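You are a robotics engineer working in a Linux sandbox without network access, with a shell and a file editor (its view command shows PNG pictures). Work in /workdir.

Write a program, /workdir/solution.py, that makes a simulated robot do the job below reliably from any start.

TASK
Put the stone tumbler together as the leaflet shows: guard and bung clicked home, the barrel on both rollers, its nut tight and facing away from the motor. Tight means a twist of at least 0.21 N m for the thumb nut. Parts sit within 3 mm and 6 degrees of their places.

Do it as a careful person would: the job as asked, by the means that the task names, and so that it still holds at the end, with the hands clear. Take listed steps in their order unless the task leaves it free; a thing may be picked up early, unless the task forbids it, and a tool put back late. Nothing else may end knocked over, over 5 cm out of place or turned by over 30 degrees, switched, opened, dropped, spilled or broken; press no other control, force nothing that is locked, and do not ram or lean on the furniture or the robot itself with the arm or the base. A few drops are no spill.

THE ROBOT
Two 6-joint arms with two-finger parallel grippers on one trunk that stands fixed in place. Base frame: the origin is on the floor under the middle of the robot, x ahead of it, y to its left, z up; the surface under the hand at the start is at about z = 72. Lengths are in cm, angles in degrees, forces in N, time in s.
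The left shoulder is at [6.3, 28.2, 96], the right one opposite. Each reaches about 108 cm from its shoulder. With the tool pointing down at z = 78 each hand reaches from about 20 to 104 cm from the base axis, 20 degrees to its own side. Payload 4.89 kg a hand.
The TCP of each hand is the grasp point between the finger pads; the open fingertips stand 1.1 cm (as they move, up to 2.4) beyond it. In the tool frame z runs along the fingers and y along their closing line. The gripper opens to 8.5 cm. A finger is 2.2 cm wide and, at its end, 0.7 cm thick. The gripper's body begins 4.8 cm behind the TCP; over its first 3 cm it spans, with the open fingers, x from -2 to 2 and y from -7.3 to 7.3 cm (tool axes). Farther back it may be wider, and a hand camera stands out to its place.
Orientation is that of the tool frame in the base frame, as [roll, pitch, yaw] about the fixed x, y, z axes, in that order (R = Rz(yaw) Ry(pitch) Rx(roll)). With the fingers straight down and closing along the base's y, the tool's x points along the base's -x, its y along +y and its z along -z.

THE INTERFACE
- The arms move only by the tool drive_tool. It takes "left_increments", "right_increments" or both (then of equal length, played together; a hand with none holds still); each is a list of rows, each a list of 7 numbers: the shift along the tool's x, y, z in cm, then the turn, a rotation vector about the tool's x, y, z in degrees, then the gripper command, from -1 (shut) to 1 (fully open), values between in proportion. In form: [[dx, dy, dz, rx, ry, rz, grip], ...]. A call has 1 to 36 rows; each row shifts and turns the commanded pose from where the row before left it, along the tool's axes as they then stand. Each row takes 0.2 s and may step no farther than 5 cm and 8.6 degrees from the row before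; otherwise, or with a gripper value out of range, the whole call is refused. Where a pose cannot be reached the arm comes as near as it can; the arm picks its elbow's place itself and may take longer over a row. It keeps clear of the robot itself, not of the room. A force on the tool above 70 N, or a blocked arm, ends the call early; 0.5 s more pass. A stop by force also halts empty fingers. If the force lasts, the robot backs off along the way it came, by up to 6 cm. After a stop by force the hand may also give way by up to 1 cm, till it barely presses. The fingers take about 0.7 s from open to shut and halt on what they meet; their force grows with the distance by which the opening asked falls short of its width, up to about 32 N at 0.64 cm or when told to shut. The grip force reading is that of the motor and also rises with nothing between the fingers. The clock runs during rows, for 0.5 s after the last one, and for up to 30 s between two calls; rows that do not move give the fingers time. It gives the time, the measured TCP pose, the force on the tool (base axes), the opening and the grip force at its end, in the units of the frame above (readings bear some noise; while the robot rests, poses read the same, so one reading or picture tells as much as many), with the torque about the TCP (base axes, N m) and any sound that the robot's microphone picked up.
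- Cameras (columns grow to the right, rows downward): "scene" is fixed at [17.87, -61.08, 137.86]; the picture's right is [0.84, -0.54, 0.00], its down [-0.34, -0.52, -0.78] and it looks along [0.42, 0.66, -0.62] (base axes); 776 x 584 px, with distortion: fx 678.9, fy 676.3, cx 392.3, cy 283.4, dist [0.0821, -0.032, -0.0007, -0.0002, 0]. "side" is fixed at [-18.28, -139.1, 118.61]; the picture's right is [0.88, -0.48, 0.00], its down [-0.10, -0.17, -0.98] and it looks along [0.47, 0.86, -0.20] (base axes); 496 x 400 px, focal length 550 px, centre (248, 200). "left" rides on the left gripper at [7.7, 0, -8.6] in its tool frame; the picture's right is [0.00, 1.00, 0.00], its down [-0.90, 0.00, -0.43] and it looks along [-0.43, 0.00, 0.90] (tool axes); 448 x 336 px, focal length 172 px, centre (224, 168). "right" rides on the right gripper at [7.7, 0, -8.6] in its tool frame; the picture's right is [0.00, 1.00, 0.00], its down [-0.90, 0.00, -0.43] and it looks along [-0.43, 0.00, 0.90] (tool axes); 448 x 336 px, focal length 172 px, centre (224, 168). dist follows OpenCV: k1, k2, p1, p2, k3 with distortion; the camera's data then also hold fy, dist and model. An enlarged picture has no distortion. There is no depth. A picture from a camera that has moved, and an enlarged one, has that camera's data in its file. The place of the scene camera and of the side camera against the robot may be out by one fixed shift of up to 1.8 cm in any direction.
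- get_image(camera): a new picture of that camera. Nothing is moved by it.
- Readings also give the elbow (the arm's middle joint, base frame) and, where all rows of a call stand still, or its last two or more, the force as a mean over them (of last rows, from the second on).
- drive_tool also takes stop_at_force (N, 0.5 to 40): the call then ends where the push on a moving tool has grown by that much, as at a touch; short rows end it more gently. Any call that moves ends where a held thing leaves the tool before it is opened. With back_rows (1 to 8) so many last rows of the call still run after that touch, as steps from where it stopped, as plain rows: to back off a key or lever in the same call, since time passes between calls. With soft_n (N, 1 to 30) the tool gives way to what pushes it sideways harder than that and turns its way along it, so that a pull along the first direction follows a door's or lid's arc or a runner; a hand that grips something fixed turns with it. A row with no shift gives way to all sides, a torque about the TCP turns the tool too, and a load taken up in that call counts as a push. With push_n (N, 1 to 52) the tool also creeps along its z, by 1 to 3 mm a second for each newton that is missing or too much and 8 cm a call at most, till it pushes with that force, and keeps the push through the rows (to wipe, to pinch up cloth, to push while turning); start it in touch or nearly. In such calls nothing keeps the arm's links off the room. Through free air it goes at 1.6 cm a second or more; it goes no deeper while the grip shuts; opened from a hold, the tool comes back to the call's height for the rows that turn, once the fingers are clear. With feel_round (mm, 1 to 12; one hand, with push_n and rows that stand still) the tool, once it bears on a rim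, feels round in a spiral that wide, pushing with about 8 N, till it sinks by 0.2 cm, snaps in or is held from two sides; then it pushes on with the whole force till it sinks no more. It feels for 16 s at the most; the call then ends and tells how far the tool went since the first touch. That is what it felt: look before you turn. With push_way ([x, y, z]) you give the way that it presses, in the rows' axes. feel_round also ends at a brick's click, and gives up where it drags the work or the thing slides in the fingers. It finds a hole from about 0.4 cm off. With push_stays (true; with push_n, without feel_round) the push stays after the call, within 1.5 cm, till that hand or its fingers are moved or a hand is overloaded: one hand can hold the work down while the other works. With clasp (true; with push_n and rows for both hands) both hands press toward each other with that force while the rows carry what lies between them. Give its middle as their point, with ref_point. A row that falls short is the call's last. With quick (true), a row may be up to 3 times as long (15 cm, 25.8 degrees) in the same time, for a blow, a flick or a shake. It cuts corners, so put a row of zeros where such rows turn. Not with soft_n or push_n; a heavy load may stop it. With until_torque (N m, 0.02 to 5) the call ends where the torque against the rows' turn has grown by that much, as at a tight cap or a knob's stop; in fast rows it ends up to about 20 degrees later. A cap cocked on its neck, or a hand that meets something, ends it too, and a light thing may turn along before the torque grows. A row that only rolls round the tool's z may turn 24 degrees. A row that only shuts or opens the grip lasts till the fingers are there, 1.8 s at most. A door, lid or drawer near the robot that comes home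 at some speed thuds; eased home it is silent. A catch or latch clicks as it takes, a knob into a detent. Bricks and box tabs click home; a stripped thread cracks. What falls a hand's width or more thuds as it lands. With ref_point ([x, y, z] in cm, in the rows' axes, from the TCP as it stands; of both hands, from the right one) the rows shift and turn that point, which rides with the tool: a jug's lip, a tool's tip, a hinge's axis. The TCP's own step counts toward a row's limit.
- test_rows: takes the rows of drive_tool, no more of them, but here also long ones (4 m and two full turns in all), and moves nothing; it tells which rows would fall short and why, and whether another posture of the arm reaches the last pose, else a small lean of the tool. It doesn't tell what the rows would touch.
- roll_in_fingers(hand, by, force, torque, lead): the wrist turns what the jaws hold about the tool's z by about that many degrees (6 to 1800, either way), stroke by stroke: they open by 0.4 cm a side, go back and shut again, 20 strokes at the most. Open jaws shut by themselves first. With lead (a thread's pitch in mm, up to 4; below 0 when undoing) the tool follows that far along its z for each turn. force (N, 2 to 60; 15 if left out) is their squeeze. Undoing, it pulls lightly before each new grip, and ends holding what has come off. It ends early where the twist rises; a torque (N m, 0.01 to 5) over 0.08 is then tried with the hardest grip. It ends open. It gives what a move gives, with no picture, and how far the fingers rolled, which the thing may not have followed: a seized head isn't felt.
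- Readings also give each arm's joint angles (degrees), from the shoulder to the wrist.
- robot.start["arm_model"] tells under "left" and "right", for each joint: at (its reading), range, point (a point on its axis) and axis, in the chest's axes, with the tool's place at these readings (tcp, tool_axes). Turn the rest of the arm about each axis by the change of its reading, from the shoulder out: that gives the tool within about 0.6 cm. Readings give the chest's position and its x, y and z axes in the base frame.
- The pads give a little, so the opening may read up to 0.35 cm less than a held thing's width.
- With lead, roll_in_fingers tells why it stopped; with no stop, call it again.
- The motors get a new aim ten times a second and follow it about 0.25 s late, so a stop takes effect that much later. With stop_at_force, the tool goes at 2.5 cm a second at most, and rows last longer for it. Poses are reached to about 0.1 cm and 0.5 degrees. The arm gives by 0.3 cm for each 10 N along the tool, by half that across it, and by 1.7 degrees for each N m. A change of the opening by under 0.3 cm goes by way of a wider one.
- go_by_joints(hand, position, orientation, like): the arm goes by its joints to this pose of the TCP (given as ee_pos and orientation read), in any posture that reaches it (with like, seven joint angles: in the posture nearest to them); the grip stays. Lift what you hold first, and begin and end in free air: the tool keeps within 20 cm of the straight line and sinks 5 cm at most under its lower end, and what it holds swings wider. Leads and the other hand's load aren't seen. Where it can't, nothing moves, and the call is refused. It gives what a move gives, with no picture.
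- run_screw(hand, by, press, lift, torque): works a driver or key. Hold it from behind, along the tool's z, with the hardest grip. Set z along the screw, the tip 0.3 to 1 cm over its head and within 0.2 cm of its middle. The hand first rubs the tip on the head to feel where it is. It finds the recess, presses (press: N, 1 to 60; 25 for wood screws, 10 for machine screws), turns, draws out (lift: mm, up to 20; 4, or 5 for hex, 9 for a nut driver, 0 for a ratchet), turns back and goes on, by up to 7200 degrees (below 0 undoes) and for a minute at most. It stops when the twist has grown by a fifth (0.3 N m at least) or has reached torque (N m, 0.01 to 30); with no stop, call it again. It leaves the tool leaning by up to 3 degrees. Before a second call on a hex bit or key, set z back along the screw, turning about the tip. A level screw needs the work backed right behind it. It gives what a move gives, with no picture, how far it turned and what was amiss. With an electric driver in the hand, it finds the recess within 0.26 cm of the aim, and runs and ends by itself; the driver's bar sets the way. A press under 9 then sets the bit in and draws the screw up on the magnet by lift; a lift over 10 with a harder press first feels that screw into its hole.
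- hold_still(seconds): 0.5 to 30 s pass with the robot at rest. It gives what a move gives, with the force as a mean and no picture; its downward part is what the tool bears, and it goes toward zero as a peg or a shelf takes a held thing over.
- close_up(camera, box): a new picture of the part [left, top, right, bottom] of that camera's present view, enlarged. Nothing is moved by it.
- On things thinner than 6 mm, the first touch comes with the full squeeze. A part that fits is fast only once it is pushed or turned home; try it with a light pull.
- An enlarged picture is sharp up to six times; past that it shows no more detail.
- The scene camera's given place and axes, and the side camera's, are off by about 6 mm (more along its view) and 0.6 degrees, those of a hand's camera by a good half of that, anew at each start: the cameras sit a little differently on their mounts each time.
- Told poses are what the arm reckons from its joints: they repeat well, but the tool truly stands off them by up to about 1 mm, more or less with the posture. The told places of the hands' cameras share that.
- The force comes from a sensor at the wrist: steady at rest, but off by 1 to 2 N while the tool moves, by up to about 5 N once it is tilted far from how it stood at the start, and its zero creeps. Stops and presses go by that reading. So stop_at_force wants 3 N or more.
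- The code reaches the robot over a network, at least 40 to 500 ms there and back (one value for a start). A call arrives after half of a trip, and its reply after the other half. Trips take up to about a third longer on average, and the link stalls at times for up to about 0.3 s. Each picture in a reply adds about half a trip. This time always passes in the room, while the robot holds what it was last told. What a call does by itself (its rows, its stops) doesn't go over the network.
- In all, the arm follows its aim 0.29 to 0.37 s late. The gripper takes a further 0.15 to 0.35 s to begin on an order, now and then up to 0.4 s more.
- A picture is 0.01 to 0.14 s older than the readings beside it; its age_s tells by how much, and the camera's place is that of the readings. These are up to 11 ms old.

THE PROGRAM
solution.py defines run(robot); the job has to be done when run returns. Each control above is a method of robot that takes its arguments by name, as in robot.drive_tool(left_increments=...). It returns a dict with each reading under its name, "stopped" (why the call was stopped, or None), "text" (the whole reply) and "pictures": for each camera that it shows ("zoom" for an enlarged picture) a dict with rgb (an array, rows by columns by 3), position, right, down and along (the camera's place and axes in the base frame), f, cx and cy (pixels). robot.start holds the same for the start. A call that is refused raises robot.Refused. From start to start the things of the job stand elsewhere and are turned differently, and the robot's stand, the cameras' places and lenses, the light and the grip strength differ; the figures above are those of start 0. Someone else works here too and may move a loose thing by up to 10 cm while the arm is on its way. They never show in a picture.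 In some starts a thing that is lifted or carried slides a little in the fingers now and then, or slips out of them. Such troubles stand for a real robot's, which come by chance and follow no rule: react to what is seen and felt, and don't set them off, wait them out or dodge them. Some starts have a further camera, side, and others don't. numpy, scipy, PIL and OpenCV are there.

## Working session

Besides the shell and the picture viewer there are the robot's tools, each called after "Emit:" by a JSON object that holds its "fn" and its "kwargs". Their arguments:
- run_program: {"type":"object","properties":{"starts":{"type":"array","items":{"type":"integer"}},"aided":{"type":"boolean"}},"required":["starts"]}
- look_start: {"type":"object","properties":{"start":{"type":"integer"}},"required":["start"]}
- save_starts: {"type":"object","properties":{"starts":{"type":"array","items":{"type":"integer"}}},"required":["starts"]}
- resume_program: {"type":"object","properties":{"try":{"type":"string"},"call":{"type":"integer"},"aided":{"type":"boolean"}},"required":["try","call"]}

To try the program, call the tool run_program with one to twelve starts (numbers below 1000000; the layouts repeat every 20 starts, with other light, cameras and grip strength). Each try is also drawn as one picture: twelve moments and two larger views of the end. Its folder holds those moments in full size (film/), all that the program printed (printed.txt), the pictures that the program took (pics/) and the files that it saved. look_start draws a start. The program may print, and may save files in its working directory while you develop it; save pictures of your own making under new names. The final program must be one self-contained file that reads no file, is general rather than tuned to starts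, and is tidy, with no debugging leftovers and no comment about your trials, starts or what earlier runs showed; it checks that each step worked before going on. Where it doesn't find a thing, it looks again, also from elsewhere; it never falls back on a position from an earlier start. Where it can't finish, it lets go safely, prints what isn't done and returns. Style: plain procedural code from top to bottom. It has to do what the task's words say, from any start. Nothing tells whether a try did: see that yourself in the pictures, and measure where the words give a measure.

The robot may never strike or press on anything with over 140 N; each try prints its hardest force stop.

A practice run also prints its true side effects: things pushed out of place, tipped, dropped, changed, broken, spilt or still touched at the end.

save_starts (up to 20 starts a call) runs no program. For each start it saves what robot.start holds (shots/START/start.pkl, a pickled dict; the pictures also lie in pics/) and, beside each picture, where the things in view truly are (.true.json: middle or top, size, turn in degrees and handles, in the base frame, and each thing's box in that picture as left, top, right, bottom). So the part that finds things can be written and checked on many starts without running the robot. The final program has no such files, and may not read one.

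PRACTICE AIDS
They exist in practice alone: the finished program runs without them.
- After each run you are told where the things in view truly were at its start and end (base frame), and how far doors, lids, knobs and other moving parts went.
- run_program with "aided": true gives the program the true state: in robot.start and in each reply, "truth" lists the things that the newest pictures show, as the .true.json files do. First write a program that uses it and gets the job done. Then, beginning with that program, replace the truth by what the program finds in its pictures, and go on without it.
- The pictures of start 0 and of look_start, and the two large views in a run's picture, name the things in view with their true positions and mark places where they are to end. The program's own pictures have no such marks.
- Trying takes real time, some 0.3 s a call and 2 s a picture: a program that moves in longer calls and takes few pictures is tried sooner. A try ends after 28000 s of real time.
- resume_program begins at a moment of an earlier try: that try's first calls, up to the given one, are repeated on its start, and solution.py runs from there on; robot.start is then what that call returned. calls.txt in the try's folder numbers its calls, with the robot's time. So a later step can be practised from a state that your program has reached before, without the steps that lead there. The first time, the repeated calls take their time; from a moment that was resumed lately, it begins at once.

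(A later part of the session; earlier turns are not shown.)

```bash
cd /workdir; cat w/src/h_level.py w/src/z_run.py; cat w/dev.py; cat w/build.sh; grep -h AXIAL runs/036*/log.txt
```

```text
# ---------------------------------------------------------------- the parts that go on from the side

LEVEL = np.array([[0.0, 1, 0], [0, 0, 1], [1, 0, 0]])       # fingers toward the motor, camera up
THREAD_PITCH = 0.125
STROKE = 120
TIGHT = 0.21                                                # N m


def wrist_bend(frame):
    """How far the right wrist is from straight when the level hand is at the barrel's mouth."""
    pose = compose(frame, (vec(0, -8, BARREL_Z), LEVEL))
    return wrapped(heading(pose[1][:, 2]) - 90 - arm_at("right", pose)["bearing"])


def swung_frame(angle):
    pivot = vec(0, -9, 0)
    return compose(frame_for("left"), (pivot - turn(z=angle) @ pivot, turn(z=angle)))


def swing_frame():
    """A straight wrist cannot work level, so the frame is turned a little by its motor till the wrist is bent."""
    most = 22 - heading(state["poses"]["frame"][1][:, 0])
    if wrist_bend(state["poses"]["frame"]) > 4 or most < 4:
        return
    angle = next((angle for angle in np.arange(0, most) if wrist_bend(swung_frame(angle)) > 8.5), most)
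    for name in loose_parts_by(FRAME, swung_frame(angle), 1):
        put_aside(name)
    grip = compose(frame_for("left"), (vec(3.4, 11, 7.0 + fingertip(6.0)), DOWN))
    set_opening("left", 8.0)
    travel("left", shifted(grip, 5 * UP))
    if feel_to("left", grip, 5.0, 0.4) > 0.4:
        raise Trouble("the fingers do not go round the motor")
    set_opening("left", 0)
    in_hand = compose(inverse(tool("left")), frame_for("left"))
    feel_to("left", compose(swung_frame(angle), inverse(in_hand)), 30.0, 0.3)
    note("swung", angle, opening("left"), force("left"), vec(*state["readings"]["left_moment"]))
    position, rotation = compose(tool("left"), in_hand)
    move_frame((vec(*position[:2], state["table"]["left"]), turn(z=heading(rotation[:, 0]))))
    let_go("left", 8.0)
    if not locate_frame(1.5, 6):
        raise Trouble("the frame is not to be made out")
    note("bend", wrist_bend(state["poses"]["frame"]))


def turning_place():
    """Where the right hand turns between down and level: high up and well before the barrel."""
    return placed(state["poses"]["frame"], vec(-3, -24, 23))


def level_tool(point, roll=0.0):
    """The level tool pose that has the held part's underside at a point."""
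    name, (position, axes) = state["held"]["right"]
    if angle_between(axes[:, 2], -UP) > 4:
        raise Trouble(f"the {name} has swung in the fingers")
    rotation = state["poses"]["frame"][1] @ LEVEL @ turn(z=roll)
    return point - rotation @ position, rotation


def go_level(pose):
    """Turns the right hand level and lowers it to a pose, where the left arm need not mind it."""
    travel("right", (turning_place(), DOWN))
    state["level"] = True
    move("right", (turning_place(), pose[1]), pace=3.0)
    move("right", (vec(*pose[0][:2], turning_place()[2]), pose[1]), pose, pace=2.5, exact=True)
    state["parked"].add("right")


def leave_level():
    position, rotation = tool("right")
    move("right", (vec(*position[:2], turning_place()[2]), rotation), (turning_place(), rotation))
    move("right", (turning_place(), DOWN))
    state["parked"].discard("right")
    state["level"] = False


def sight_level(name, expected):
    """Measures a part on the rollers with the right camera. Tells how far along the barrel it is from where expected."""
    form, others = FORMS[name], screens(name)
    view = look("right", placed(expected, form["middle"]), form["radius"] + 0.5)
    pose, _ = search(form, [expected], grid(0.1, *0.3 * expected[1].T[:2], expected[1][:, 2]), view, 0.1, others)
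    pose, share = fit(form, pose, [view], [0.3, 0.3, 0.3, 0, 0, 0], others=others)
    note("sight", name, local(expected, pose[0]), share, show=(form, pose, view))
    if share < 0.55:
        raise Trouble(f"the {name} is not where it should be")
    state["poses"][name] = pose
    return local(expected, pose[0])[2]


def barrel_from_above(lift=0.0):
    """How far the barrel lies from its place, toward the motor, as the left camera sees it."""
    middle = placed(place_of("barrel"), BARREL["middle"])
    travel("left", viewpoint("left", middle, 28, state["poses"]["frame"][1] @ DOWN, 25))
    view, others = look("left", middle, 10.5), screens("barrel")
    sight_frame(view, 0)
    place = shifted(place_of("barrel"), lift * UP)
    pose, _ = search(BARREL, [place], grid(0.1, 0.3 * place[1][:, 0], 1.2 * place[1][:, 2]), view, 0.1, others)
    pose, share = fit(BARREL, pose, [view], [0.3, 0.3, 0.2, 1, 0, 1], others=others)
    note("barrel from above", local(place, pose[0]), share, show=(BARREL, pose, view))
    if share < 0.5:
        raise Trouble("the barrel is not to be made out from above")
    return -local(place, placed(pose, BARREL["middle"]))[2] + BARREL["middle"][2]


def fit_barrel(name):
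    """Lays the barrel on the rollers, and takes it up again for as long as it lies off its place."""
    swing_frame()
    fetch(name, ["right"])
    place = place_of(name, "right")
    go_level(ahead(shifted(level_tool(place[0]), 3.0 * UP), -2.5))
    measure_held("right")
    move("right", shifted(level_tool(place[0]), 0.8 * UP), exact=True)
    off = barrel_from_above(0.8)
    del state["held"]["right"]
    for _ in range(4):
        move("right", ahead(tool("right"), -off - 0.03), exact=True)
        feel_to("right", shifted(tool("right"), -1.3 * UP), 3.5, 0.08)
        note("lowered", tool("right")[0] - place[0])
        set_opening("right", 2.6)
        off = barrel_from_above()
        if abs(off) < 0.18:
            back_off("right", 9)
            sight_level(name, place)
            finish_level()
            return
        set_opening("right", 0)
        move("right", shifted(tool("right"), 0.5 * UP), pace=0.3)
    raise Trouble("the barrel does not lie in its place")


def hold_barrel():
    """Pinches the barrel just above its widest with the left fingertips; pressing it down would wedge the rollers apart."""
    pose = compose(frame_for("left"), (vec(0, BARREL_Y - 4.4, BARREL_Z + 1.2 + fingertip(8.5)), turn(z=-90) @ DOWN))
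    set_opening("left", 8.5)
    travel("left", shifted(pose, 1.2 * UP), exact=True)
    state["steadying"] = True
    feel_to("left", shifted(pose, -0.9 * UP), 3.0, 0.06)
    note("touch", tool("left")[0] - pose[0], force("left"), opening("left"))
    set_opening("left", 7.9)
    note("holding", tool("left")[0] - pose[0], force("left"), opening("left"), state["readings"]["left_finger_force"])


def release_barrel():
    state["steadying"] = False
    let_go("left", 8.5, 5)


def on_barrel(name):
    """Where a part ends: the bung goes by the barrel, and the others by the bung's stud."""
    under = "barrel" if name == "bung" else "bung"
    return ahead(state["poses"][under], PLACES[under][0][1] - PLACES[name][0][1])


def line_up_level(name):
    """Fetches a part, has the barrel held and brings the part before it. Gives the tool pose that has it home."""
    fetch(name, ["right"])
    go_level(ahead(shifted(level_tool(on_barrel(name)[0]), 0.3 * UP), -11))
    hold_barrel()
    measure_held("right")
    if name == "bung":
        sight_level("barrel", state["poses"]["barrel"])
    home = level_tool(on_barrel(name)[0])
    move("right", ahead(shifted(home, 0.3 * UP), -4.8), exact=True)
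    return home


def finish_level():
    if state["steadying"]:
        release_barrel()
    park("left")
    leave_level()


def press_on(name, home, press):
    """Presses a part on, and grips it anew for as long as the picture shows it short of its place."""
    for _ in range(3):
        if not press(home):
            break
        grip, held = tool("right"), state["held"]["right"]
        let_go("right", opening("right") + 2.2, 5)
        out = sight_level(name, on_barrel(name))
        if out < 0.45:
            finish_level()
            return out
        move("right", grip, exact=True)
        set_opening("right", 0)
        state["held"]["right"], home = held, ahead(grip, out)
    raise Trouble(f"the {name} does not go all the way on")


def fit_bung(name):
    home = line_up_level(name)
    move("right", ahead(shifted(home, 0.3 * UP), -1.6), ahead(home, -1.4), exact=True)
    press_on(name, home, lambda home: click_home("right", home))


def fit_lid(name):
    """The lid's rim barely clears the end blocks, so it passes over them a little high."""
    home = line_up_level(name)
    feel_to("right", ahead(shifted(home, 0.3 * UP), -1.65), 3.5, 0.2)
    note("passed", local(home, tool("right")[0]))
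    feel_to("right", ahead(home, -short_of("right", home)), 3.5, 0.05)
    note("centred", local(home, tool("right")[0]))
    shift = press_on(name, home, lambda home: feel_home("right", home, 8, 0.08, spiral=2))
    state["poses"]["bung"] = ahead(state["poses"]["bung"], shift)


def start_nut():
    """Sets the nut on the stud and turns it, about its own axis, till the thread has taken it."""
    for _ in range(3):
        home, axis = level_tool(on_barrel("nut")[0], -STROKE / 2), state["held"]["right"][1][0]
        move("right", ahead(home, -4), ahead(home, -1.5), exact=True)
        feel_to("right", home, 3.5, 0.06)
        note("entered", local(home, tool("right")[0]), axis)
        drive("right", [np.r_[axis - turn(z=5) @ axis, 0, 0, 5]] * (STROKE // 5), push_n=4)
        note("turned", local(home, tool("right")[0]), force("right"), vec(*state["readings"]["right_joint angles"]).round())
        if holds_fast("right"):
            return
        back_off("right", 4)
        move("right", ahead(level_tool(on_barrel("nut")[0]), -9))
        measure_held("right")
    raise Trouble("the nut does not take on the thread")


def rolled():
    return turn_between(state["poses"]["frame"][1] @ LEVEL, tool("right")[1])[2]


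def roll(angle, pace, **options):
    count = max(1, int(np.ceil(abs(angle) / pace)))
    return drive("right", still(1) + [vec(0, 0, 0, 0, 0, angle / count)] * count + still(3), **options)


def screw_down():
    """Turns the nut on stroke by stroke till it is tight. Between strokes the hand gives way to the nut's side push."""
    shift = state["held"].pop("right")[1][0] - vec(0, 0, 0.45 + fingertip(2.9))
    seated, twists = False, []
    for _ in range(30):
        loaded = force("right")
        set_opening("right", 4.4)
        push, unloaded = (loaded - force("right")) @ tool("right")[1], twist("right")
        shift += np.r_[np.clip(0.015 * push[:2], -0.08, 0.08), THREAD_PITCH * (rolled() + STROKE / 2) / 360]
        note("stroke", push, shift, unloaded, rolled(), vec(*state["readings"]["right_joint angles"]).round()[4:], force("left"), opening("left"))
        drive("right", [np.r_[shift, 0, 0, 0]])
        shift = np.zeros(3)
        roll(-STROKE / 2 - rolled(), 24)
        set_grip("right", 0)
        seated = seated or "torque" in str(roll(STROKE, 15, until_torque=0.1))
        if seated:
            set_opening("left", 0)
        while seated and rolled() < STROKE / 2:
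            roll(3, 3)
            twists.append(unloaded - twist("right"))
            note("  twist", twists[-1], rolled(), opening("right"), force("left"))
            if twists[-1] > TIGHT + 0.08 or sum(each > TIGHT + 0.02 for each in twists) >= 6:
                return
    raise Trouble("the nut does not come tight")


def centre_barrel():
    """Moves the barrel by its nut back to its place, should the work have shifted it. The arm gives by about 0.1 cm."""
    for _ in range(5):
        off = barrel_from_above()
        if abs(off) < 0.09:
            break
        set_opening("right", 0)
        drive("right", [vec(0, 0, -(off + np.copysign(0.08, off)) / 6, 0, 0, 0)] * 6 + still(2))
        set_opening("right", 4.4)
    if abs(off) > 0.25:
        raise Trouble("the barrel does not stay in its place")


def fit_nut(name):
    line_up_level(name)
    start_nut()
    screw_down()
    set_opening("right", 4.4)
    roll(-rolled(), 15)
    release_barrel()
    centre_barrel()
    back_off("right", 5)
    if sight_level(name, place_of(name, "right")) > 0.45:
        raise Trouble("the nut is not all the way on")
    finish_level()


# ---------------------------------------------------------------- the job

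def begin(robot):
    start = robot.start
    chest = vec(*start["chest position"])
    state.update(robot=robot, readings=start, grip=dict.fromkeys(HANDS, 1.0),
                 shoulder={hand: chest + vec(*start["arm_model"][hand]["point"][0][:2], 0) for hand in HANDS},
                 mount_error={hand: (np.zeros(3), EYE) for hand in HANDS},
                 table=dict.fromkeys(HANDS, TABLE_Z), table_tint={},
                 poses={}, held={}, fitted=[], missed=[], parked=set(), clicks=0, steadying=False, level=False)
    state["wide_view"] = {hand: as_view(hand, start["pictures"][hand]) for hand in HANDS}
    state["mount"] = {hand: compose(inverse(tool(hand)), state["wide_view"][hand]["told"]) for hand in HANDS}


def clear_hands():
    """Takes both hands out of the work, and stands what they hold on the table."""
    for hand in HANDS[::-1]:
        if hand not in state["held"] and opening(hand) < 7:
            set_opening(hand, opening(hand) + 1.5)
        if hand == "left" and state["steadying"]:
            release_barrel()
        elif tool(hand)[0][2] < TABLE_Z + 20:
            back_off(hand, 5)
    park("left")
    if state["level"]:
        leave_level()
    park("right")
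    for hand in list(state["held"]):
        set_down(hand)


def attempt(name, step):
    """Does a step. After a mishap it looks for the frame and the part again, and begins anew."""
    for count in range(5):
        try:
            if count:
                clear_hands()
                if not locate_frame(1.0, 3) and not find_frame(overview()):
                    raise Trouble("the frame is not to be seen")
                look_for(name)
            step(name)
            state["fitted"].append(name)
            return
        except (Trouble, state["robot"].Refused) as trouble:
            print(f"While fitting the {name}: {trouble}.")
    raise Trouble(f"the {name} could not be fitted")


def withdraw():
    """Leaves both hands empty and clear of the work, as far as they can be moved."""
    for action in (clear_hands, clear_hands, lambda: park("left"), lambda: park("right")):
        try:
            action()
        except (Trouble, state["robot"].Refused) as trouble:
            print(f"While withdrawing: {trouble}.")


STEPS = {**dict.fromkeys(BLOCKS, fit_block), **dict.fromkeys(ROLLERS, fit_roller),
         "guard": fit_guard, "barrel": fit_barrel, "bung": fit_bung, "lid": fit_lid, "nut": fit_nut}


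def run(robot):
    begin(robot)
    try:
        survey()
        for name, step in STEPS.items():
            attempt(name, step)
        print("The tumbler is put together.")
    except (Trouble, robot.Refused) as trouble:
        print(f"Stopped: {trouble}. Not fitted: {', '.join(name for name in STEPS if name not in state['fitted'])}.")
    withdraw()


# ---- development only
import sys, pickle, os, json, traceback, time
np.set_printoptions(precision=2, suppress=True, linewidth=200)
CFG = json.load(open('/workdir/w/cfg.json'))
T0 = time.time(); SHOWN = []; TRUE = {}
import builtins
LOG = open('log.txt', 'w')
def print(*a, **k): builtins.print(*a, file=LOG, flush=True)
def note(*items, show=None):
    out = [f"{i:.2f}" if isinstance(i, float) else str(i).replace('\n', ' | ') for i in items]
    if show:
        form, pose, view = show
        im = cv2.resize(view['rgb'], None, fx=1.5, fy=1.5, interpolation=cv2.INTER_CUBIC)
        pts, px, n = visible_edges(form, pose, view)
        if len(px):
            off, cl = edge_offsets(view, px, n, 4)
            for q, o, c in zip(px, off, cl):
                cv2.circle(im, tuple(np.round(((q + .5) * 1.5 - .5) * 8).astype(int)), 10, (0, 255, 0) if c > .3 and abs(o) < 1.5 else (255, 0, 255), -1, cv2.LINE_AA, 3)
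        os.makedirs('ov', exist_ok=True)
        tag = f"{state['robot'].count:03d}_{len(SHOWN)}"; SHOWN.append(tag)
        cv2.imwrite(f'ov/{tag}.jpg', im[..., ::-1])
        pickle.dump(dict(view={k: v for k, v in view.items() if k != 'tones'}, pose=pose, items=out,
                         state={k: v for k, v in state.items() if k in ('poses', 'held', 'mount_error', 'table_tint', 'frame', 'mount', 'table_edge')}), open(f'ov/{tag}.pkl', 'wb'))
    print(f"[{state['robot'].count}]", *out, flush=True)
NAMES = {'tumbler barrel': 'barrel', 'geared roller': 'geared roller', 'plain roller': 'plain roller', 'rubber bung': 'bung', 'barrel lid': 'lid', 'thumb nut': 'nut', 'gear guard': 'guard', 'tumbler frame': 'frame', 'bearing block': 'block', 'roller cradle': 'cradle'}
def watch(r):
    if TRUE.get('lines', 0) > 150: raise SystemError('too many surprises')
    """aided runs: report what the truth says when it differs from the program's belief"""
    if 'right_ee_pos' not in r or 'poses' not in state: return
    T = [t for t in r.get('truth', []) if t['name'] in NAMES]
    tools = {h: (vec(*r[h + '_ee_pos']), Rotation.from_euler('xyz', r[h + '_orientation'], degrees=True).as_matrix()) for h in HANDS}
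    fr = [t for t in T if t['name'] == 'tumbler frame']
    if fr:
        new = vec(*fr[0]['centre'][:2], 72), turn(z=wrapped(fr[0]['yaw'] + 90, 180))
        if 'F' not in TRUE or np.linalg.norm(new[0] - TRUE['F'][0]) > .15: print(f"[{state['robot'].count}]      FRAME", fr[0]['centre'], fr[0]['yaw'])
        TRUE['F'] = new
    ys = {NAMES[t['name']]: round(float(local(TRUE['F'], vec(*t['centre']))[1] + (3.15 if 'gear' in t['name'] else 4.25)), 2) for t in T * ('F' in TRUE) if t['name'] in ('tumbler barrel', 'geared roller', 'plain roller') and t['centre'][2] > 77.3 and t['tilt'] > 80 and t['centre'][2] < 82.3}
    if 'barrel' in ys and any(abs(TRUE.get('y' + n, 9) - y) > .06 for n, y in ys.items()):
        TRUE.update({'y' + n: y for n, y in ys.items()}); print(f"[{state['robot'].count}]      AXIAL", ys)
    for name in state['poses']:
        c = [t for t in T if name.startswith(NAMES[t['name']])]
        if not c or (name in state.get('fitted', []) + ['frame'] and state['readings'].get('left_grip_width', 0) < 6.6 and state['grip']['left'] == -1 and 'left' not in state['held']) or (name.startswith('block') and len(c) < 4 and not any(n == name for n, _ in state['held'].values())): continue
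        hand = [h for h, (n, _) in state['held'].items() if n == name]
        pose = compose(tools[hand[0]], state['held'][hand[0]][1]) if hand else state['poses'][name]
        mid = placed(pose, FORMS[name]['middle'])
        t = min(c, key=lambda t: np.linalg.norm(t['centre'] - mid)); d = t['centre'] - mid
        if hand: d = d @ tools[hand[0]][1]
        tilt = angle_between(pose[1][:, 2], UP)
        last = TRUE.get(name, (np.zeros(3), 0))
        if np.linalg.norm(d - last[0]) > (0.3 if hand else 0.9) or abs(t['tilt'] - tilt - last[1]) > 3.5:
            print(f"[{state['robot'].count}]      TRUTH {name} {'in hand' if hand else ''} off {d} at {t['centre']} yaw {t['yaw']} tilt {t['tilt']} (believed {tilt:.0f})")
            TRUE['lines'] = TRUE.get('lines', 0) + 1; TRUE[name] = d, t['tilt'] - tilt
class Proxy:
    def __init__(self, robot, count): self.robot, self.count, self.start, self.Refused = robot, count, robot.start, robot.Refused
    def __getattr__(self, name):
        def call(**k):
            r = getattr(self.robot, name)(**k); self.count += 1
            if name not in ('close_up', 'get_image', 'test_rows') and any(not l.startswith(('clock', 'left', 'right', 'chest')) and 'changed by as much as was asked' not in l for l in r['text'].split('\n') if l):
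                print(f"[{self.count}]   {name}:", str(r.get('stopped'))[:90], [l[:200] for l in r['text'].split('\n') if not l.startswith(('clock', 'left', 'right', 'chest', 'stopped in'))])
            if name == 'test_rows' and 'every row' not in r['text']: print('   test_rows:', r['text'][:110])
            watch(r)
            return r
        return call
def save(name):
    pickle.dump((state['robot'].count, {k: v for k, v in state.items() if k != 'robot'}), open(f'ck_{name.replace(" ", "")}.pkl', 'wb'))
    print(f"== {name} done at call {state['robot'].count}, clock {state['readings']['clock']} real {time.time() - T0:.0f}", flush=True)
real_run, real_attempt, real_survey, real_begin = run, attempt, survey, begin
HEAD = lambda r: int(not open(f'/workdir/runs/{r}/calls.txt').read().startswith('1 '))
class Enough(BaseException): pass
DROPPED = set(); real_drive = drive; STEP = [None]
def drive(hand, rows, **options):
    """dev: lets each listed part fall once, early in its carry"""
    name = state['held'].get(hand, (None,))[0]
    if name in CFG.get('drop', []) and name == STEP[0] and name not in DROPPED and len(rows) > 14 and not options and sys._getframe(3).f_code.co_name != 'set_down' and (name not in CFG.get('late', []) or state['level']):
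        DROPPED.add(name); rng = np.random.default_rng(abs(int(state['poses']['frame'][0][0] * 100)) + len(DROPPED))
        n = min(len(rows) - 5, int(rng.integers(4, 15))); g = state['grip'][hand]
        inc = [[*map(float, r), g] for r in rows[:n + 4]]
        for r in inc[n:]: r[6] = float(np.clip((opening(hand) + 1.2) / 4.25 - 1, -1, 1))
        state['grip'][hand] = inc[-1][6]
        try: take_readings(state['robot'].drive_tool(**{hand + '_increments': inc}))
        except Trouble: pass
        state['held'].pop(hand, None); real_drive(hand, still(5))
        print('DROP', name, 'at', tool(hand)[0]); raise Trouble('dropped')
    return real_drive(hand, rows, **options)
def begin(robot):
    for run_, after, call, name in CFG.get('redo', []):
        if abs(float(open(f'/workdir/runs/{run_}/calls.txt').read().split('\n')[call - 1 + HEAD(run_)].split()[1]) - robot.start['clock']) < .3:
            CFG.update(resume=run_, after=after, until=name, call=call); print('REDO', run_, name)
    if CFG.get('resume'):
        count, saved = pickle.load(open(f"/workdir/runs/{CFG['resume']}/ck_{CFG['after'].replace(' ', '')}.pkl", 'rb'))
        names = ['survey'] + list(STEPS)
        state.update(dict(fitted=names[1:names.index(CFG['after']) + 1], missed=[], steadying=False, level=False), **saved); state['robot'] = Proxy(robot, CFG.get('call', count))
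        if 'call' in CFG: state.update(readings=robot.start, parked=set(), held={}, grip={h: min(1, robot.start[h + '_grip_width'] / 4.25 - 1) for h in HANDS}, **CFG.get('set', {}))
    else:
        real_begin(Proxy(robot, 0))
def survey():
    if not CFG.get('resume'):
        real_survey(); save('survey')
    if CFG.get('script'):
        exec(open(CFG['script']).read(), globals()); raise Enough
def attempt(name, step):
    if name in state['fitted']: return
    STEP[0] = name
    if name == 'nut' and CFG.get('drop'): step = lambda name: (fetch(name, ['right']), go_level(ahead(shifted(level_tool(on_barrel(name)[0]), 0.3 * UP), -11)), measure_held('right'))
    if 'call' in CFG and name == CFG['until']:
        def step(name, real=step, first=[]):
            if not first: first.append(1); raise Trouble('redo')
            real(name)
    try: real_attempt(name, step)
    except Trouble:
        if not CFG.get('drop') or name not in BLOCKS + ROLLERS + ['guard', 'lid']: raise
        print('GAVE UP', name); raise
    save(name)
    if name == CFG.get('until'): raise Enough
def run(robot):
    try:
        real_run(robot)
    except Enough:
        pass
    except Exception:
        traceback.print_exc(file=LOG); LOG.flush(); builtins.print('CRASH', traceback.format_exc().splitlines()[-1])
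    builtins.print('DONE' if len(state['fitted']) == 11 else 'NOT DONE', state['robot'].count, 'calls', round(time.time() - T0), 's')
#!/bin/bash
# usage: build.sh [resume_run after] [until]
cd /workdir
python - "$@" <<'P'
import sys,json,pickle
a=sys.argv[1:]; c={}
if len(a)>=2:
    c=dict(resume=a[0],after=a[1]); print('resume call',pickle.load(open(f"runs/{a[0]}/ck_{a[1].replace(' ','')}.pkl",'rb'))[0]); a=a[2:]
if a: c['script' if a[0].endswith('.py') else 'until']=a[0]
json.dump(c,open('w/cfg.json','w'))
P
cat w/src/*.py w/dev.py > solution.py; python -m pyflakes solution.py 2>/dev/null | head; python -m py_compile solution.py
[616]      AXIAL {'geared roller': -0.04, 'plain roller': -0.07, 'barrel': 0.09}
[690]      AXIAL {'geared roller': -0.12, 'plain roller': 0.01, 'barrel': 0.09}
[697]      AXIAL {'geared roller': -0.02, 'plain roller': 0.01, 'barrel': 0.09}
[705]      AXIAL {'geared roller': -0.02, 'plain roller': 0.01, 'barrel': 0.19}
[707]      AXIAL {'geared roller': 0.09, 'plain roller': 0.11, 'barrel': 0.29}
[708]      AXIAL {'geared roller': 0.07, 'plain roller': 0.11, 'barrel': 0.19}
[709]      AXIAL {'geared roller': 0.07, 'plain roller': 0.01, 'barrel': 0.19}
[710]      AXIAL {'geared roller': -0.02, 'plain roller': 0.01, 'barrel': 0.19}
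[784]      AXIAL {'geared roller': 0.09, 'plain roller': 0.01, 'barrel': 0.19}
[788]      AXIAL {'geared roller': -0.01, 'plain roller': 0.01, 'barrel': 0.19}
[725]      AXIAL {'geared roller': 0.05, 'plain roller': -0.02, 'barrel': -51.19}
[780]      AXIAL {'geared roller': 0.05, 'plain roller': -0.05, 'barrel': 0.08}
[900]      AXIAL {'geared roller': 0.1, 'plain roller': 0.02, 'barrel': 0.17}
[906]      AXIAL {'geared roller': 0.1, 'plain roller': -0.05, 'barrel': 0.2}
[907]      AXIAL {'geared roller': 0.1, 'plain roller': -0.08, 'barrel': 0.1}
[910]      AXIAL {'geared roller': 0.1, 'plain roller': 0.05, 'barrel': 0.2}
[916]      AXIAL {'geared roller': 0.1, 'plain roller': 0.14, 'barrel': 0.29}
[917]      AXIAL {'geared roller': 0.1, 'plain roller': 0.24, 'barrel': 0.39}
[918]      AXIAL {'geared roller': 0.1, 'plain roller': 0.14, 'barrel': 0.29}
[920]      AXIAL {'geared roller': 0.1, 'plain roller': 0.05, 'barrel': 0.2}
[996]      AXIAL {'geared roller': 0.1, 'plain roller': 0.05, 'barrel': 0.29}
[1001]      AXIAL {'geared roller': 0.0, 'plain roller': 0.05, 'barrel': 0.2}
[1002]      AXIAL {'geared roller': 0.0, 'plain roller': 0.14, 'barrel': 0.29}
[1008]      AXIAL {'geared roller': 0.0, 'plain roller': 0.14, 'barrel': 0.39}
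[1009]      AXIAL {'geared roller': 0.1, 'plain roller': 0.24, 'barrel': 0.51}
[679]      AXIAL {'geared roller': -0.03, 'plain roller': -0.0, 'barrel': 0.04}
[768]      AXIAL {'geared roller': -0.12, 'plain roller': -0.02, 'barrel': 0.03}
[776]      AXIAL {'geared roller': -0.02, 'plain roller': -0.02, 'barrel': 0.13}
[777]      AXIAL {'geared roller': -0.02, 'plain roller': 0.18, 'barrel': 0.33}
[778]      AXIAL {'geared roller': -0.02, 'plain roller': 0.08, 'barrel': 0.23}
[779]      AXIAL {'geared roller': -0.02, 'plain roller': 0.08, 'barrel': 0.13}
[780]      AXIAL {'geared roller': -0.12, 'plain roller': -0.02, 'barrel': 0.03}
```

```bash
cd /workdir; python w/final.py && python -m py_compile solution.py && grep -n "note(" solution.py | head; cp solution.py w/final_v1.py
```

```text
1658 lines; longest 130
```

Emit:
{"fn": "run_program", "kwargs": {"starts": [78,79,80,81,82,83,84,85]}}

```text
start 78: the program ran to its end; ended at 1211 s after 693 calls; force stops 0; side effects: none; picture: runs/037_start78/film.png
truly, at the start (base frame, cm): bearing block middle [48.5, 30.3, 73.4], turned 67.0 degrees; bearing block middle [57.6, -8.6, 73.4], turned 134.0 degrees; bearing block middle [47.7, 5.6, 73.4], turned 103.0 degrees; bearing block middle [53.2, 26.2, 73.4], turned -51.0 degrees; geared roller middle [66.8, 41.1, 74.5], turned -92.0 degrees; plain roller middle [67.7, 34.7, 74.5], turned -92.0 degrees; tumbler barrel middle [87.4, -24.8, 77.0], turned -135.0 degrees; barrel lid middle [68.2, -31.3, 73.2], turned -16.0 degrees; gear guard middle [67.8, 48.9, 75.3], turned 54.0 degrees; rubber bung middle [48.3, 13.3, 73.7], turned -105.0 degrees; thumb nut middle [40.7, 4.6, 72.8], turned 39.0 degrees; roller cradle middle [67.8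, 38.0, 73.2], turned -92.0 degrees; tumbler frame middle [66.5, 11.3, 76.7], turned -90.0 degrees
truly, at the end (base frame, cm): bearing block middle [63.6, -1.3, 76.9], turned -76.0 degrees; bearing block middle [59.9, 13.2, 76.9], turned 104.0 degrees; bearing block middle [69.9, 0.2, 76.9], turned 104.0 degrees; bearing block middle [66.2, 14.8, 76.9], turned -76.0 degrees; geared roller middle [61.4, 7.0, 77.6], turned -166.0 degrees; plain roller middle [68.1, 7.5, 77.6], turned -166.0 degrees; tumbler barrel middle [64.9, 6.8, 82.0], turned -166.0 degrees; barrel lid middle [61.2, -6.8, 73.9], turned 157.0 degrees; gear guard middle [59.9, 16.5, 78.3], turned -76.0 degrees; rubber bung middle [66.3, 1.0, 82.0], turned -166.0 degrees; thumb nut middle [40.7, 4.6, 72.8], turned 39.0 degrees; sample mailer left inner wall middle [39.5, -63.3, 72.1], turned to 0.0 degrees (shut 90.0, open 0.0); marble sample middle [49.0, -55.0, 72.8], turned -86.0 degrees; sample mailer left wall top middle [39.5, -66.5, 72.1], turned to 0.0 degrees (shut 90.0, open 0.0); sample mailer left outer wall middle [39.5, -69.7, 72.1], turned to -0.0 degrees (shut 90.0, open 0.0); sample mailer left front ear middle [31.1, -70.5, 72.1], turned to -0.0 degrees (shut 90.0, open 0.0)
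truly, parts that move: sample mailer left inner wall turns from 90 (shut) to 0 (open) degrees: 0 at the start, 0 to 0 on the way, 0 at the end; sample mailer left wall top turns from 90 (shut) to 0 (open) degrees: 0 at the start, 0 to 0 on the way, 0 at the end; sample mailer left outer wall turns from 90 (shut) to 0 (open) degrees: -0 at the start, -0 to -0 on the way, -0 at the end; sample mailer left front ear turns from 90 (shut) to 0 (open) degrees: -0 at the start, -0 to -0 on the way, -0 at the end
While fitting the lid: the lid slipped out of the fingers.
While fitting the lid: the lid is not to be seen.
While fitting the lid: the lid is not to be seen.
While fitting the lid: the lid is not to be seen.
While fitting the lid: the lid is not to be seen.
Stopped: the lid could not be fitted. Not fitted: lid, nut.

start 79: the program ran to its end; ended at 1329 s after 747 calls; force stops 0; side effects: none; picture: runs/037_start79/film.png
truly, at the start (base frame, cm): bearing block middle [45.9, 23.3, 73.4], turned -13.0 degrees; bearing block middle [53.1, -15.6, 73.4], turned -172.0 degrees; bearing block middle [57.8, -12.7, 73.4], turned 75.0 degrees; bearing block middle [68.7, 9.3, 73.4], turned 158.0 degrees; geared roller middle [54.9, 36.2, 74.5], turned -69.0 degrees; plain roller middle [58.2, 30.6, 74.5], turned -69.0 degrees; tumbler barrel middle [62.7, -25.4, 77.0], turned -165.0 degrees; barrel lid middle [41.2, -36.8, 73.2], turned 112.0 degrees; gear guard middle [43.0, 12.0, 75.3], turned 49.0 degrees; rubber bung middle [31.9, -22.4, 73.7], turned 80.0 degrees; thumb nut middle [75.9, -36.3, 72.8], turned -119.0 degrees; tumbler frame middle [56.5, 6.3, 76.7], turned -90.0 degrees; roller cradle middle [57.0, 33.7, 73.2], turned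 -69.0 degrees; leaflet middle [82.1, 1.8, 85.3], turned -87.0 degrees
truly, at the end (base frame, cm): bearing block middle [50.7, 8.6, 76.9], turned -79.0 degrees; bearing block middle [53.4, -6.1, 76.9], turned 101.0 degrees; bearing block middle [59.8, -5.0, 76.9], turned -79.0 degrees; bearing block middle [57.1, 9.8, 76.9], turned 101.0 degrees; geared roller middle [51.8, 2.4, 77.6], turned -169.0 degrees; plain roller middle [58.5, 2.4, 77.6], turned 11.0 degrees; tumbler barrel middle [55.2, 1.9, 82.1], turned -166.0 degrees; barrel lid middle [56.3, -3.6, 81.9], turned 11.0 degrees; gear guard middle [51.0, 11.9, 78.3], turned -80.0 degrees; rubber bung middle [56.4, -3.9, 82.0], turned 12.0 degrees; thumb nut middle [56.7, -5.6, 82.0], turned -169.0 degrees; marble sample middle [39.0, -60.0, 72.8], turned -86.0 degrees; marble sample middle [46.5, -60.0, 72.8], turned -95.0 degrees; sample mailer left inner wall middle [29.5, -68.3, 72.1], turned to 0.0 degrees (shut 90.0, open 0.0); marble sample middle [54.0, -60.0, 72.8], turned -87.0 degrees; sample mailer left wall top middle [29.5, -71.5, 72.1], turned to 0.0 degrees (shut 90.0, open 0.0)
truly, parts that move: sample mailer left inner wall turns from 90 (shut) to 0 (open) degrees: 0 at the start, 0 to 0 on the way, 0 at the end; sample mailer left wall top turns from 90 (shut) to 0 (open) degrees: 0 at the start, 0 to 0 on the way, 0 at the end
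While fitting the lid: the lid slipped out of the fingers.
The tumbler is put together.

start 80: the program ran to its end; ended at 1390 s after 739 calls; force stops 0; side effects: none; picture: runs/037_start80/film.png
truly, at the start (base frame, cm): bearing block middle [51.6, 6.8, 73.4], turned -29.0 degrees; bearing block middle [83.1, 5.1, 73.4], turned -167.0 degrees; bearing block middle [55.6, 26.2, 73.4], turned -95.0 degrees; bearing block middle [60.8, -1.8, 73.4], turned 141.0 degrees; geared roller middle [77.1, 41.1, 74.5], turned -108.0 degrees; plain roller middle [76.2, 34.7, 74.5], turned -108.0 degrees; tumbler barrel middle [79.0, -17.7, 77.0], turned -21.0 degrees; barrel lid middle [59.5, -23.5, 73.2], turned -67.0 degrees; gear guard middle [59.8, 33.3, 75.3], turned -47.0 degrees; rubber bung middle [61.1, -9.3, 73.7], turned 4.0 degrees; thumb nut middle [58.1, -36.3, 72.8], turned -14.0 degrees; tumbler frame middle [71.5, 11.3, 76.7], turned -90.0 degrees; roller cradle middle [77.2, 37.8, 73.2], turned -108.0 degrees
truly, at the end (base frame, cm): bearing block middle [68.6, -1.4, 76.9], turned -76.0 degrees; bearing block middle [71.2, 14.8, 76.9], turned 104.0 degrees; bearing block middle [64.9, 13.2, 76.9], turned 104.0 degrees; bearing block middle [74.9, 0.2, 76.9], turned 104.0 degrees; geared roller middle [66.4, 6.9, 77.6], turned -166.0 degrees; plain roller middle [73.1, 7.6, 77.6], turned 14.0 degrees; tumbler barrel middle [69.9, 6.8, 82.0], turned -166.0 degrees; barrel lid middle [71.2, 1.3, 82.0], turned -166.0 degrees; gear guard middle [65.0, 16.4, 78.3], turned -75.0 degrees; rubber bung middle [71.3, 1.0, 82.0], turned -166.0 degrees; thumb nut middle [71.8, -0.7, 82.0], turned 14.0 degrees; sample mailer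 left inner wall middle [44.5, -63.3, 72.1], turned to 0.0 degrees (shut 90.0, open 0.0); marble sample middle [54.0, -55.0, 72.8], turned -86.0 degrees; sample mailer left wall top middle [44.5, -66.5, 72.1], turned to 0.0 degrees (shut 90.0, open 0.0); sample mailer left front ear middle [36.1, -70.5, 72.1], turned to -0.0 degrees (shut 90.0, open 0.0); sample mailer left outer wall middle [44.5, -69.7, 72.1], turned to -0.0 degrees (shut 90.0, open 0.0)
truly, parts that move: sample mailer left inner wall turns from 90 (shut) to 0 (open) degrees: 0 at the start, 0 to 0 on the way, 0 at the end; sample mailer left wall top turns from 90 (shut) to 0 (open) degrees: 0 at the start, 0 to 0 on the way, 0 at the end; sample mailer left front ear turns from 90 (shut) to 0 (open) degrees: -0 at the start, -0 to -0 on the way, -0 at the end; sample mailer left outer wall turns from 90 (shut) to 0 (open) degrees: -0 at the start, -0 to -0 on the way, -0 at the end
While fitting the bung: the bung slipped out of the fingers.
The tumbler is put together.

start 81: the program ran to its end; ended at 1290 s after 692 calls; force stops 0; side effects: none; picture: runs/037_start81/film.png
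truly, at the start (base frame, cm): bearing block middle [37.6, 13.7, 73.4], turned 71.0 degrees; bearing block middle [60.5, -17.8, 73.4], turned 135.0 degrees; bearing block middle [31.1, 15.7, 73.4], turned -168.0 degrees; bearing block middle [28.0, -2.0, 73.4], turned -109.0 degrees; geared roller middle [59.3, 40.4, 74.5], turned -111.0 degrees; plain roller middle [58.1, 34.0, 74.5], turned -111.0 degrees; tumbler barrel middle [29.3, -21.6, 77.0], turned -172.0 degrees; barrel lid middle [53.4, -32.0, 73.2], turned -114.0 degrees; gear guard middle [69.4, 13.4, 75.3], turned -179.0 degrees; rubber bung middle [41.3, -22.8, 73.7], turned 87.0 degrees; thumb nut middle [57.1, -12.8, 72.8], turned 143.0 degrees; roller cradle middle [59.3, 37.1, 73.2], turned -111.0 degrees; tumbler frame middle [56.5, 6.3, 76.7], turned -90.0 degrees; leaflet middle [82.9, 4.0, 85.3], turned -90.0 degrees
truly, at the end (base frame, cm): bearing block middle [57.1, 9.9, 76.9], turned -80.0 degrees; bearing block middle [59.7, -4.9, 76.9], turned 100.0 degrees; bearing block middle [53.3, -6.0, 76.9], turned 100.0 degrees; bearing block middle [50.7, 8.8, 76.9], turned 100.0 degrees; geared roller middle [51.7, 2.6, 77.6], turned -170.0 degrees; plain roller middle [58.5, 2.6, 77.6], turned -170.0 degrees; tumbler barrel middle [55.2, 2.0, 82.1], turned -169.0 degrees; barrel lid middle [56.2, -3.6, 82.0], turned -170.0 degrees; gear guard middle [51.0, 12.0, 78.3], turned -79.0 degrees; rubber bung middle [56.3, -3.9, 82.0], turned 10.0 degrees; thumb nut middle [56.6, -5.6, 82.0], turned 10.0 degrees; marble sample middle [39.0, -60.0, 72.8], turned -86.0 degrees; marble sample middle [46.5, -60.0, 72.8], turned -95.0 degrees; sample mailer left inner wall middle [29.5, -68.3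, 72.1], turned to 0.0 degrees (shut 90.0, open 0.0); marble sample middle [54.0, -60.0, 72.8], turned -87.0 degrees; sample mailer left wall top middle [29.5, -71.5, 72.1], turned to 0.0 degrees (shut 90.0, open 0.0)
truly, parts that move: sample mailer left inner wall turns from 90 (shut) to 0 (open) degrees: 0 at the start, 0 to 0 on the way, 0 at the end; sample mailer left wall top turns from 90 (shut) to 0 (open) degrees: 0 at the start, 0 to 0 on the way, 0 at the end
The tumbler is put together.

start 82: the program ran to its end; ended at 1436 s after 690 calls; force stops 0; side effects: none; picture: runs/037_start82/film.png
truly, at the start (base frame, cm): bearing block middle [78.7, 23.3, 73.4], turned 95.0 degrees; bearing block middle [44.8, 13.6, 73.4], turned -73.0 degrees; bearing block middle [58.3, -11.0, 73.4], turned -24.0 degrees; bearing block middle [55.2, -1.0, 73.4], turned -62.0 degrees; geared roller middle [61.5, 39.4, 74.5], turned -104.0 degrees; plain roller middle [60.9, 32.9, 74.5], turned -104.0 degrees; tumbler barrel middle [85.4, -26.8, 77.0], turned 172.0 degrees; barrel lid middle [69.9, -19.3, 73.2], turned -114.0 degrees; gear guard middle [48.0, -0.7, 75.3], turned -166.0 degrees; rubber bung middle [51.5, -30.1, 73.7], turned -114.0 degrees; thumb nut middle [68.3, -38.2, 72.8], turned 87.0 degrees; tumbler frame middle [66.5, 6.3, 76.7], turned -90.0 degrees; roller cradle middle [61.7, 36.1, 73.2], turned -104.0 degrees; leaflet middle [92.2, 2.5, 85.3], turned -89.0 degrees
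truly, at the end (base frame, cm): bearing block middle [67.1, 9.9, 76.9], turned 100.0 degrees; bearing block middle [60.7, 8.7, 76.9], turned -80.0 degrees; bearing block middle [63.4, -6.1, 76.9], turned -80.0 degrees; bearing block middle [69.8, -4.9, 76.9], turned -80.0 degrees; geared roller middle [61.8, 2.3, 77.6], turned -170.0 degrees; plain roller middle [68.5, 2.5, 77.6], turned -170.0 degrees; tumbler barrel middle [65.2, 2.1, 82.1], turned 10.0 degrees; barrel lid middle [66.3, -3.5, 82.0], turned -169.0 degrees; gear guard middle [61.0, 12.0, 78.3], turned -80.0 degrees; rubber bung middle [66.3, -3.8, 82.1], turned -170.0 degrees; thumb nut middle [66.6, -5.5, 82.1], turned 10.0 degrees; marble sample middle [49.0, -60.0, 72.8], turned -86.0 degrees; sample mailer left inner wall middle [39.5, -68.3, 72.1], turned to 0.0 degrees (shut 90.0, open 0.0); sample mailer left wall top middle [39.5, -71.5, 72.1], turned to 0.0 degrees (shut 90.0, open 0.0); marble sample middle [56.5, -60.0, 72.8], turned -95.0 degrees; sample mailer left outer wall middle [39.5, -74.7, 72.1], turned to -0.0 degrees (shut 90.0, open 0.0)
truly, parts that move: sample mailer left inner wall turns from 90 (shut) to 0 (open) degrees: 0 at the start, 0 to 0 on the way, 0 at the end; sample mailer left wall top turns from 90 (shut) to 0 (open) degrees: 0 at the start, 0 to 0 on the way, 0 at the end; sample mailer left outer wall turns from 90 (shut) to 0 (open) degrees: -0 at the start, -0 to -0 on the way, -0 at the end
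The tumbler is put together.

start 83: the program ran to its end; ended at 1753 s after 788 calls; force stops 0; side effects: none; picture: runs/037_start83/film.png
truly, at the start (base frame, cm): bearing block middle [38.6, -2.2, 73.4], turned -71.0 degrees; bearing block middle [44.5, -14.8, 73.4], turned -105.0 degrees; bearing block middle [44.9, -1.2, 73.4], turned -153.0 degrees; bearing block middle [50.3, 10.4, 73.4], turned -83.0 degrees; geared roller middle [65.4, 27.3, 74.5], turned -101.0 degrees; plain roller middle [65.3, 20.8, 74.5], turned -101.0 degrees; tumbler barrel middle [67.5, -21.2, 77.0], turned 78.0 degrees; barrel lid middle [53.0, -41.1, 73.2], turned 37.0 degrees; gear guard middle [66.1, 36.6, 75.3], turned 153.0 degrees; rubber bung middle [55.2, -20.1, 73.7], turned -146.0 degrees; thumb nut middle [50.0, -10.4, 72.8], turned 129.0 degrees; leaflet middle [84.2, -9.3, 85.3], turned -91.0 degrees; tumbler frame middle [61.5, 1.3, 76.7], turned -90.0 degrees; roller cradle middle [65.9, 24.0, 73.2], turned -101.0 degrees
truly, at the end (base frame, cm): bearing block middle [64.8, -10.2, 76.9], turned -84.0 degrees; bearing block middle [63.2, 4.7, 76.9], turned 96.0 degrees; bearing block middle [56.8, 4.0, 76.9], turned 96.0 degrees; bearing block middle [58.3, -10.9, 76.9], turned -84.0 degrees; geared roller middle [57.3, -2.3, 77.6], turned -174.0 degrees; plain roller middle [64.1, -2.9, 77.6], turned -174.0 degrees; tumbler barrel middle [60.7, -2.9, 82.0], turned 6.0 degrees; barrel lid middle [61.3, -8.6, 82.0], turned 6.0 degrees; gear guard middle [57.3, 7.3, 78.3], turned -84.0 degrees; rubber bung middle [61.3, -8.9, 82.0], turned -174.0 degrees; thumb nut middle [61.5, -10.6, 82.0], turned -170.0 degrees; marble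 sample middle [44.0, -65.0, 72.8], turned -86.0 degrees; marble sample middle [51.5, -65.0, 72.8], turned -95.0 degrees; sample mailer left inner wall middle [34.5, -73.3, 72.1], turned to 0.0 degrees (shut 90.0, open 0.0); sample mailer left wall top middle [34.5, -76.5, 72.1], turned to 0.0 degrees (shut 90.0, open 0.0); marble sample middle [59.0, -65.0, 72.8], turned -87.0 degrees
truly, parts that move: sample mailer left inner wall turns from 90 (shut) to 0 (open) degrees: 0 at the start, 0 to 0 on the way, 0 at the end; sample mailer left wall top turns from 90 (shut) to 0 (open) degrees: 0 at the start, 0 to 0 on the way, 0 at the end
The tumbler is put together.

start 84: the program ran to its end; ended at 1402 s after 726 calls; force stops 0; side effects: none; picture: runs/037_start84/film.png
truly, at the start (base frame, cm): bearing block middle [48.3, -6.6, 73.4], turned -166.0 degrees; bearing block middle [38.1, 16.1, 73.4], turned -61.0 degrees; bearing block middle [33.2, 30.5, 73.4], turned 163.0 degrees; bearing block middle [26.9, -16.5, 73.4], turned -79.0 degrees; geared roller middle [42.9, 42.5, 74.5], turned -65.0 degrees; plain roller middle [46.6, 37.1, 74.5], turned -65.0 degrees; tumbler barrel middle [58.4, -14.0, 77.0], turned -100.0 degrees; barrel lid middle [49.8, -27.8, 73.2], turned 147.0 degrees; gear guard middle [32.3, 20.5, 75.3], turned 4.0 degrees; rubber bung middle [40.4, -12.3, 73.7], turned -178.0 degrees; thumb nut middle [73.9, -23.6, 72.8], turned 31.0 degrees; leaflet middle [82.7, 2.6, 85.3], turned -89.0 degrees; roller cradle middle [45.2, 40.1, 73.2], turned -65.0 degrees; tumbler frame middle [56.5, 11.3, 76.7], turned -90.0 degrees
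truly, at the end (base frame, cm): bearing block middle [59.8, 0.3, 76.9], turned 105.0 degrees; bearing block middle [49.6, 13.1, 76.9], turned -75.0 degrees; bearing block middle [53.5, -1.4, 76.9], turned 105.0 degrees; bearing block middle [55.9, 14.7, 76.9], turned -75.0 degrees; geared roller middle [51.2, 6.8, 77.6], turned -165.0 degrees; plain roller middle [57.9, 7.6, 77.6], turned 15.0 degrees; tumbler barrel middle [54.6, 6.8, 82.0], turned -165.0 degrees; barrel lid middle [56.1, 1.3, 82.0], turned 15.0 degrees; gear guard middle [49.6, 16.4, 78.3], turned -75.0 degrees; rubber bung middle [56.2, 1.0, 82.0], turned 15.0 degrees; thumb nut middle [56.6, -0.7, 82.0], turned 15.0 degrees; marble sample middle [39.0, -55.0, 72.8], turned -86.0 degrees; roller cradle middle [45.2, 40.0, 73.2], turned -65.0 degrees; marble sample middle [46.5, -55.0, 72.8], turned -95.0 degrees; sample mailer left inner wall middle [29.5, -63.3, 72.1], turned to 0.0 degrees (shut 90.0, open 0.0); sample mailer left wall top middle [29.5, -66.5, 72.1], turned to 0.0 degrees (shut 90.0, open 0.0)
truly, parts that move: sample mailer left inner wall turns from 90 (shut) to 0 (open) degrees: 0 at the start, 0 to 0 on the way, 0 at the end; sample mailer left wall top turns from 90 (shut) to 0 (open) degrees: 0 at the start, 0 to 0 on the way, 0 at the end
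While fitting the lid: the lid slipped out of the fingers.
The tumbler is put together.

start 85: the program ran to its end; ended at 1400 s after 727 calls; force stops 0; side effects: none; picture: runs/037_start85/film.png
truly, at the start (base frame, cm): bearing block middle [40.6, 19.2, 73.4], turned 40.0 degrees; bearing block middle [37.3, 15.1, 73.4], turned -89.0 degrees; bearing block middle [71.1, 18.0, 73.4], turned -4.0 degrees; bearing block middle [48.1, -13.7, 73.4], turned -159.0 degrees; geared roller middle [61.0, 33.5, 74.5], turned -117.0 degrees; plain roller middle [59.0, 27.3, 74.5], turned -117.0 degrees; tumbler barrel middle [86.8, -29.7, 77.0], turned -21.0 degrees; barrel lid middle [49.8, -44.9, 73.2], turned 83.0 degrees; gear guard middle [47.9, 16.7, 75.3], turned -175.0 degrees; rubber bung middle [41.8, 2.6, 73.7], turned 126.0 degrees; thumb nut middle [62.1, -20.8, 72.8], turned 10.0 degrees; roller cradle middle [60.5, 30.2, 73.2], turned -117.0 degrees; tumbler frame middle [61.5, 1.3, 76.7], turned -90.0 degrees
truly, at the end (base frame, cm): bearing block middle [64.7, -10.1, 76.9], turned -85.0 degrees; bearing block middle [56.9, 4.2, 76.9], turned -85.0 degrees; bearing block middle [58.2, -10.7, 76.9], turned -85.0 degrees; bearing block middle [63.4, 4.8, 76.9], turned 95.0 degrees; geared roller middle [57.4, -2.2, 77.6], turned -175.0 degrees; plain roller middle [64.1, -2.6, 77.6], turned -175.0 degrees; tumbler barrel middle [60.8, -2.9, 82.1], turned -175.0 degrees; barrel lid middle [61.3, -8.5, 82.0], turned 5.0 degrees; gear guard middle [57.5, 7.5, 78.3], turned -85.0 degrees; rubber bung middle [61.3, -8.8, 82.0], turned 5.0 degrees; thumb nut middle [61.5, -10.5, 82.0], turned 5.0 degrees; marble sample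 middle [44.0, -65.0, 72.8], turned -86.0 degrees; marble sample middle [51.5, -65.0, 72.8], turned -95.0 degrees; sample mailer left inner wall middle [34.5, -73.3, 72.1], turned to 0.0 degrees (shut 90.0, open 0.0); roller cradle middle [60.4, 30.1, 73.2], turned -117.0 degrees; sample mailer left wall top middle [34.5, -76.5, 72.1], turned to 0.0 degrees (shut 90.0, open 0.0)
truly, parts that move: sample mailer left inner wall turns from 90 (shut) to 0 (open) degrees: 0 at the start, 0 to 0 on the way, 0 at the end; sample mailer left wall top turns from 90 (shut) to 0 (open) degrees: 0 at the start, 0 to 0 on the way, 0 at the end
The tumbler is put together.
```

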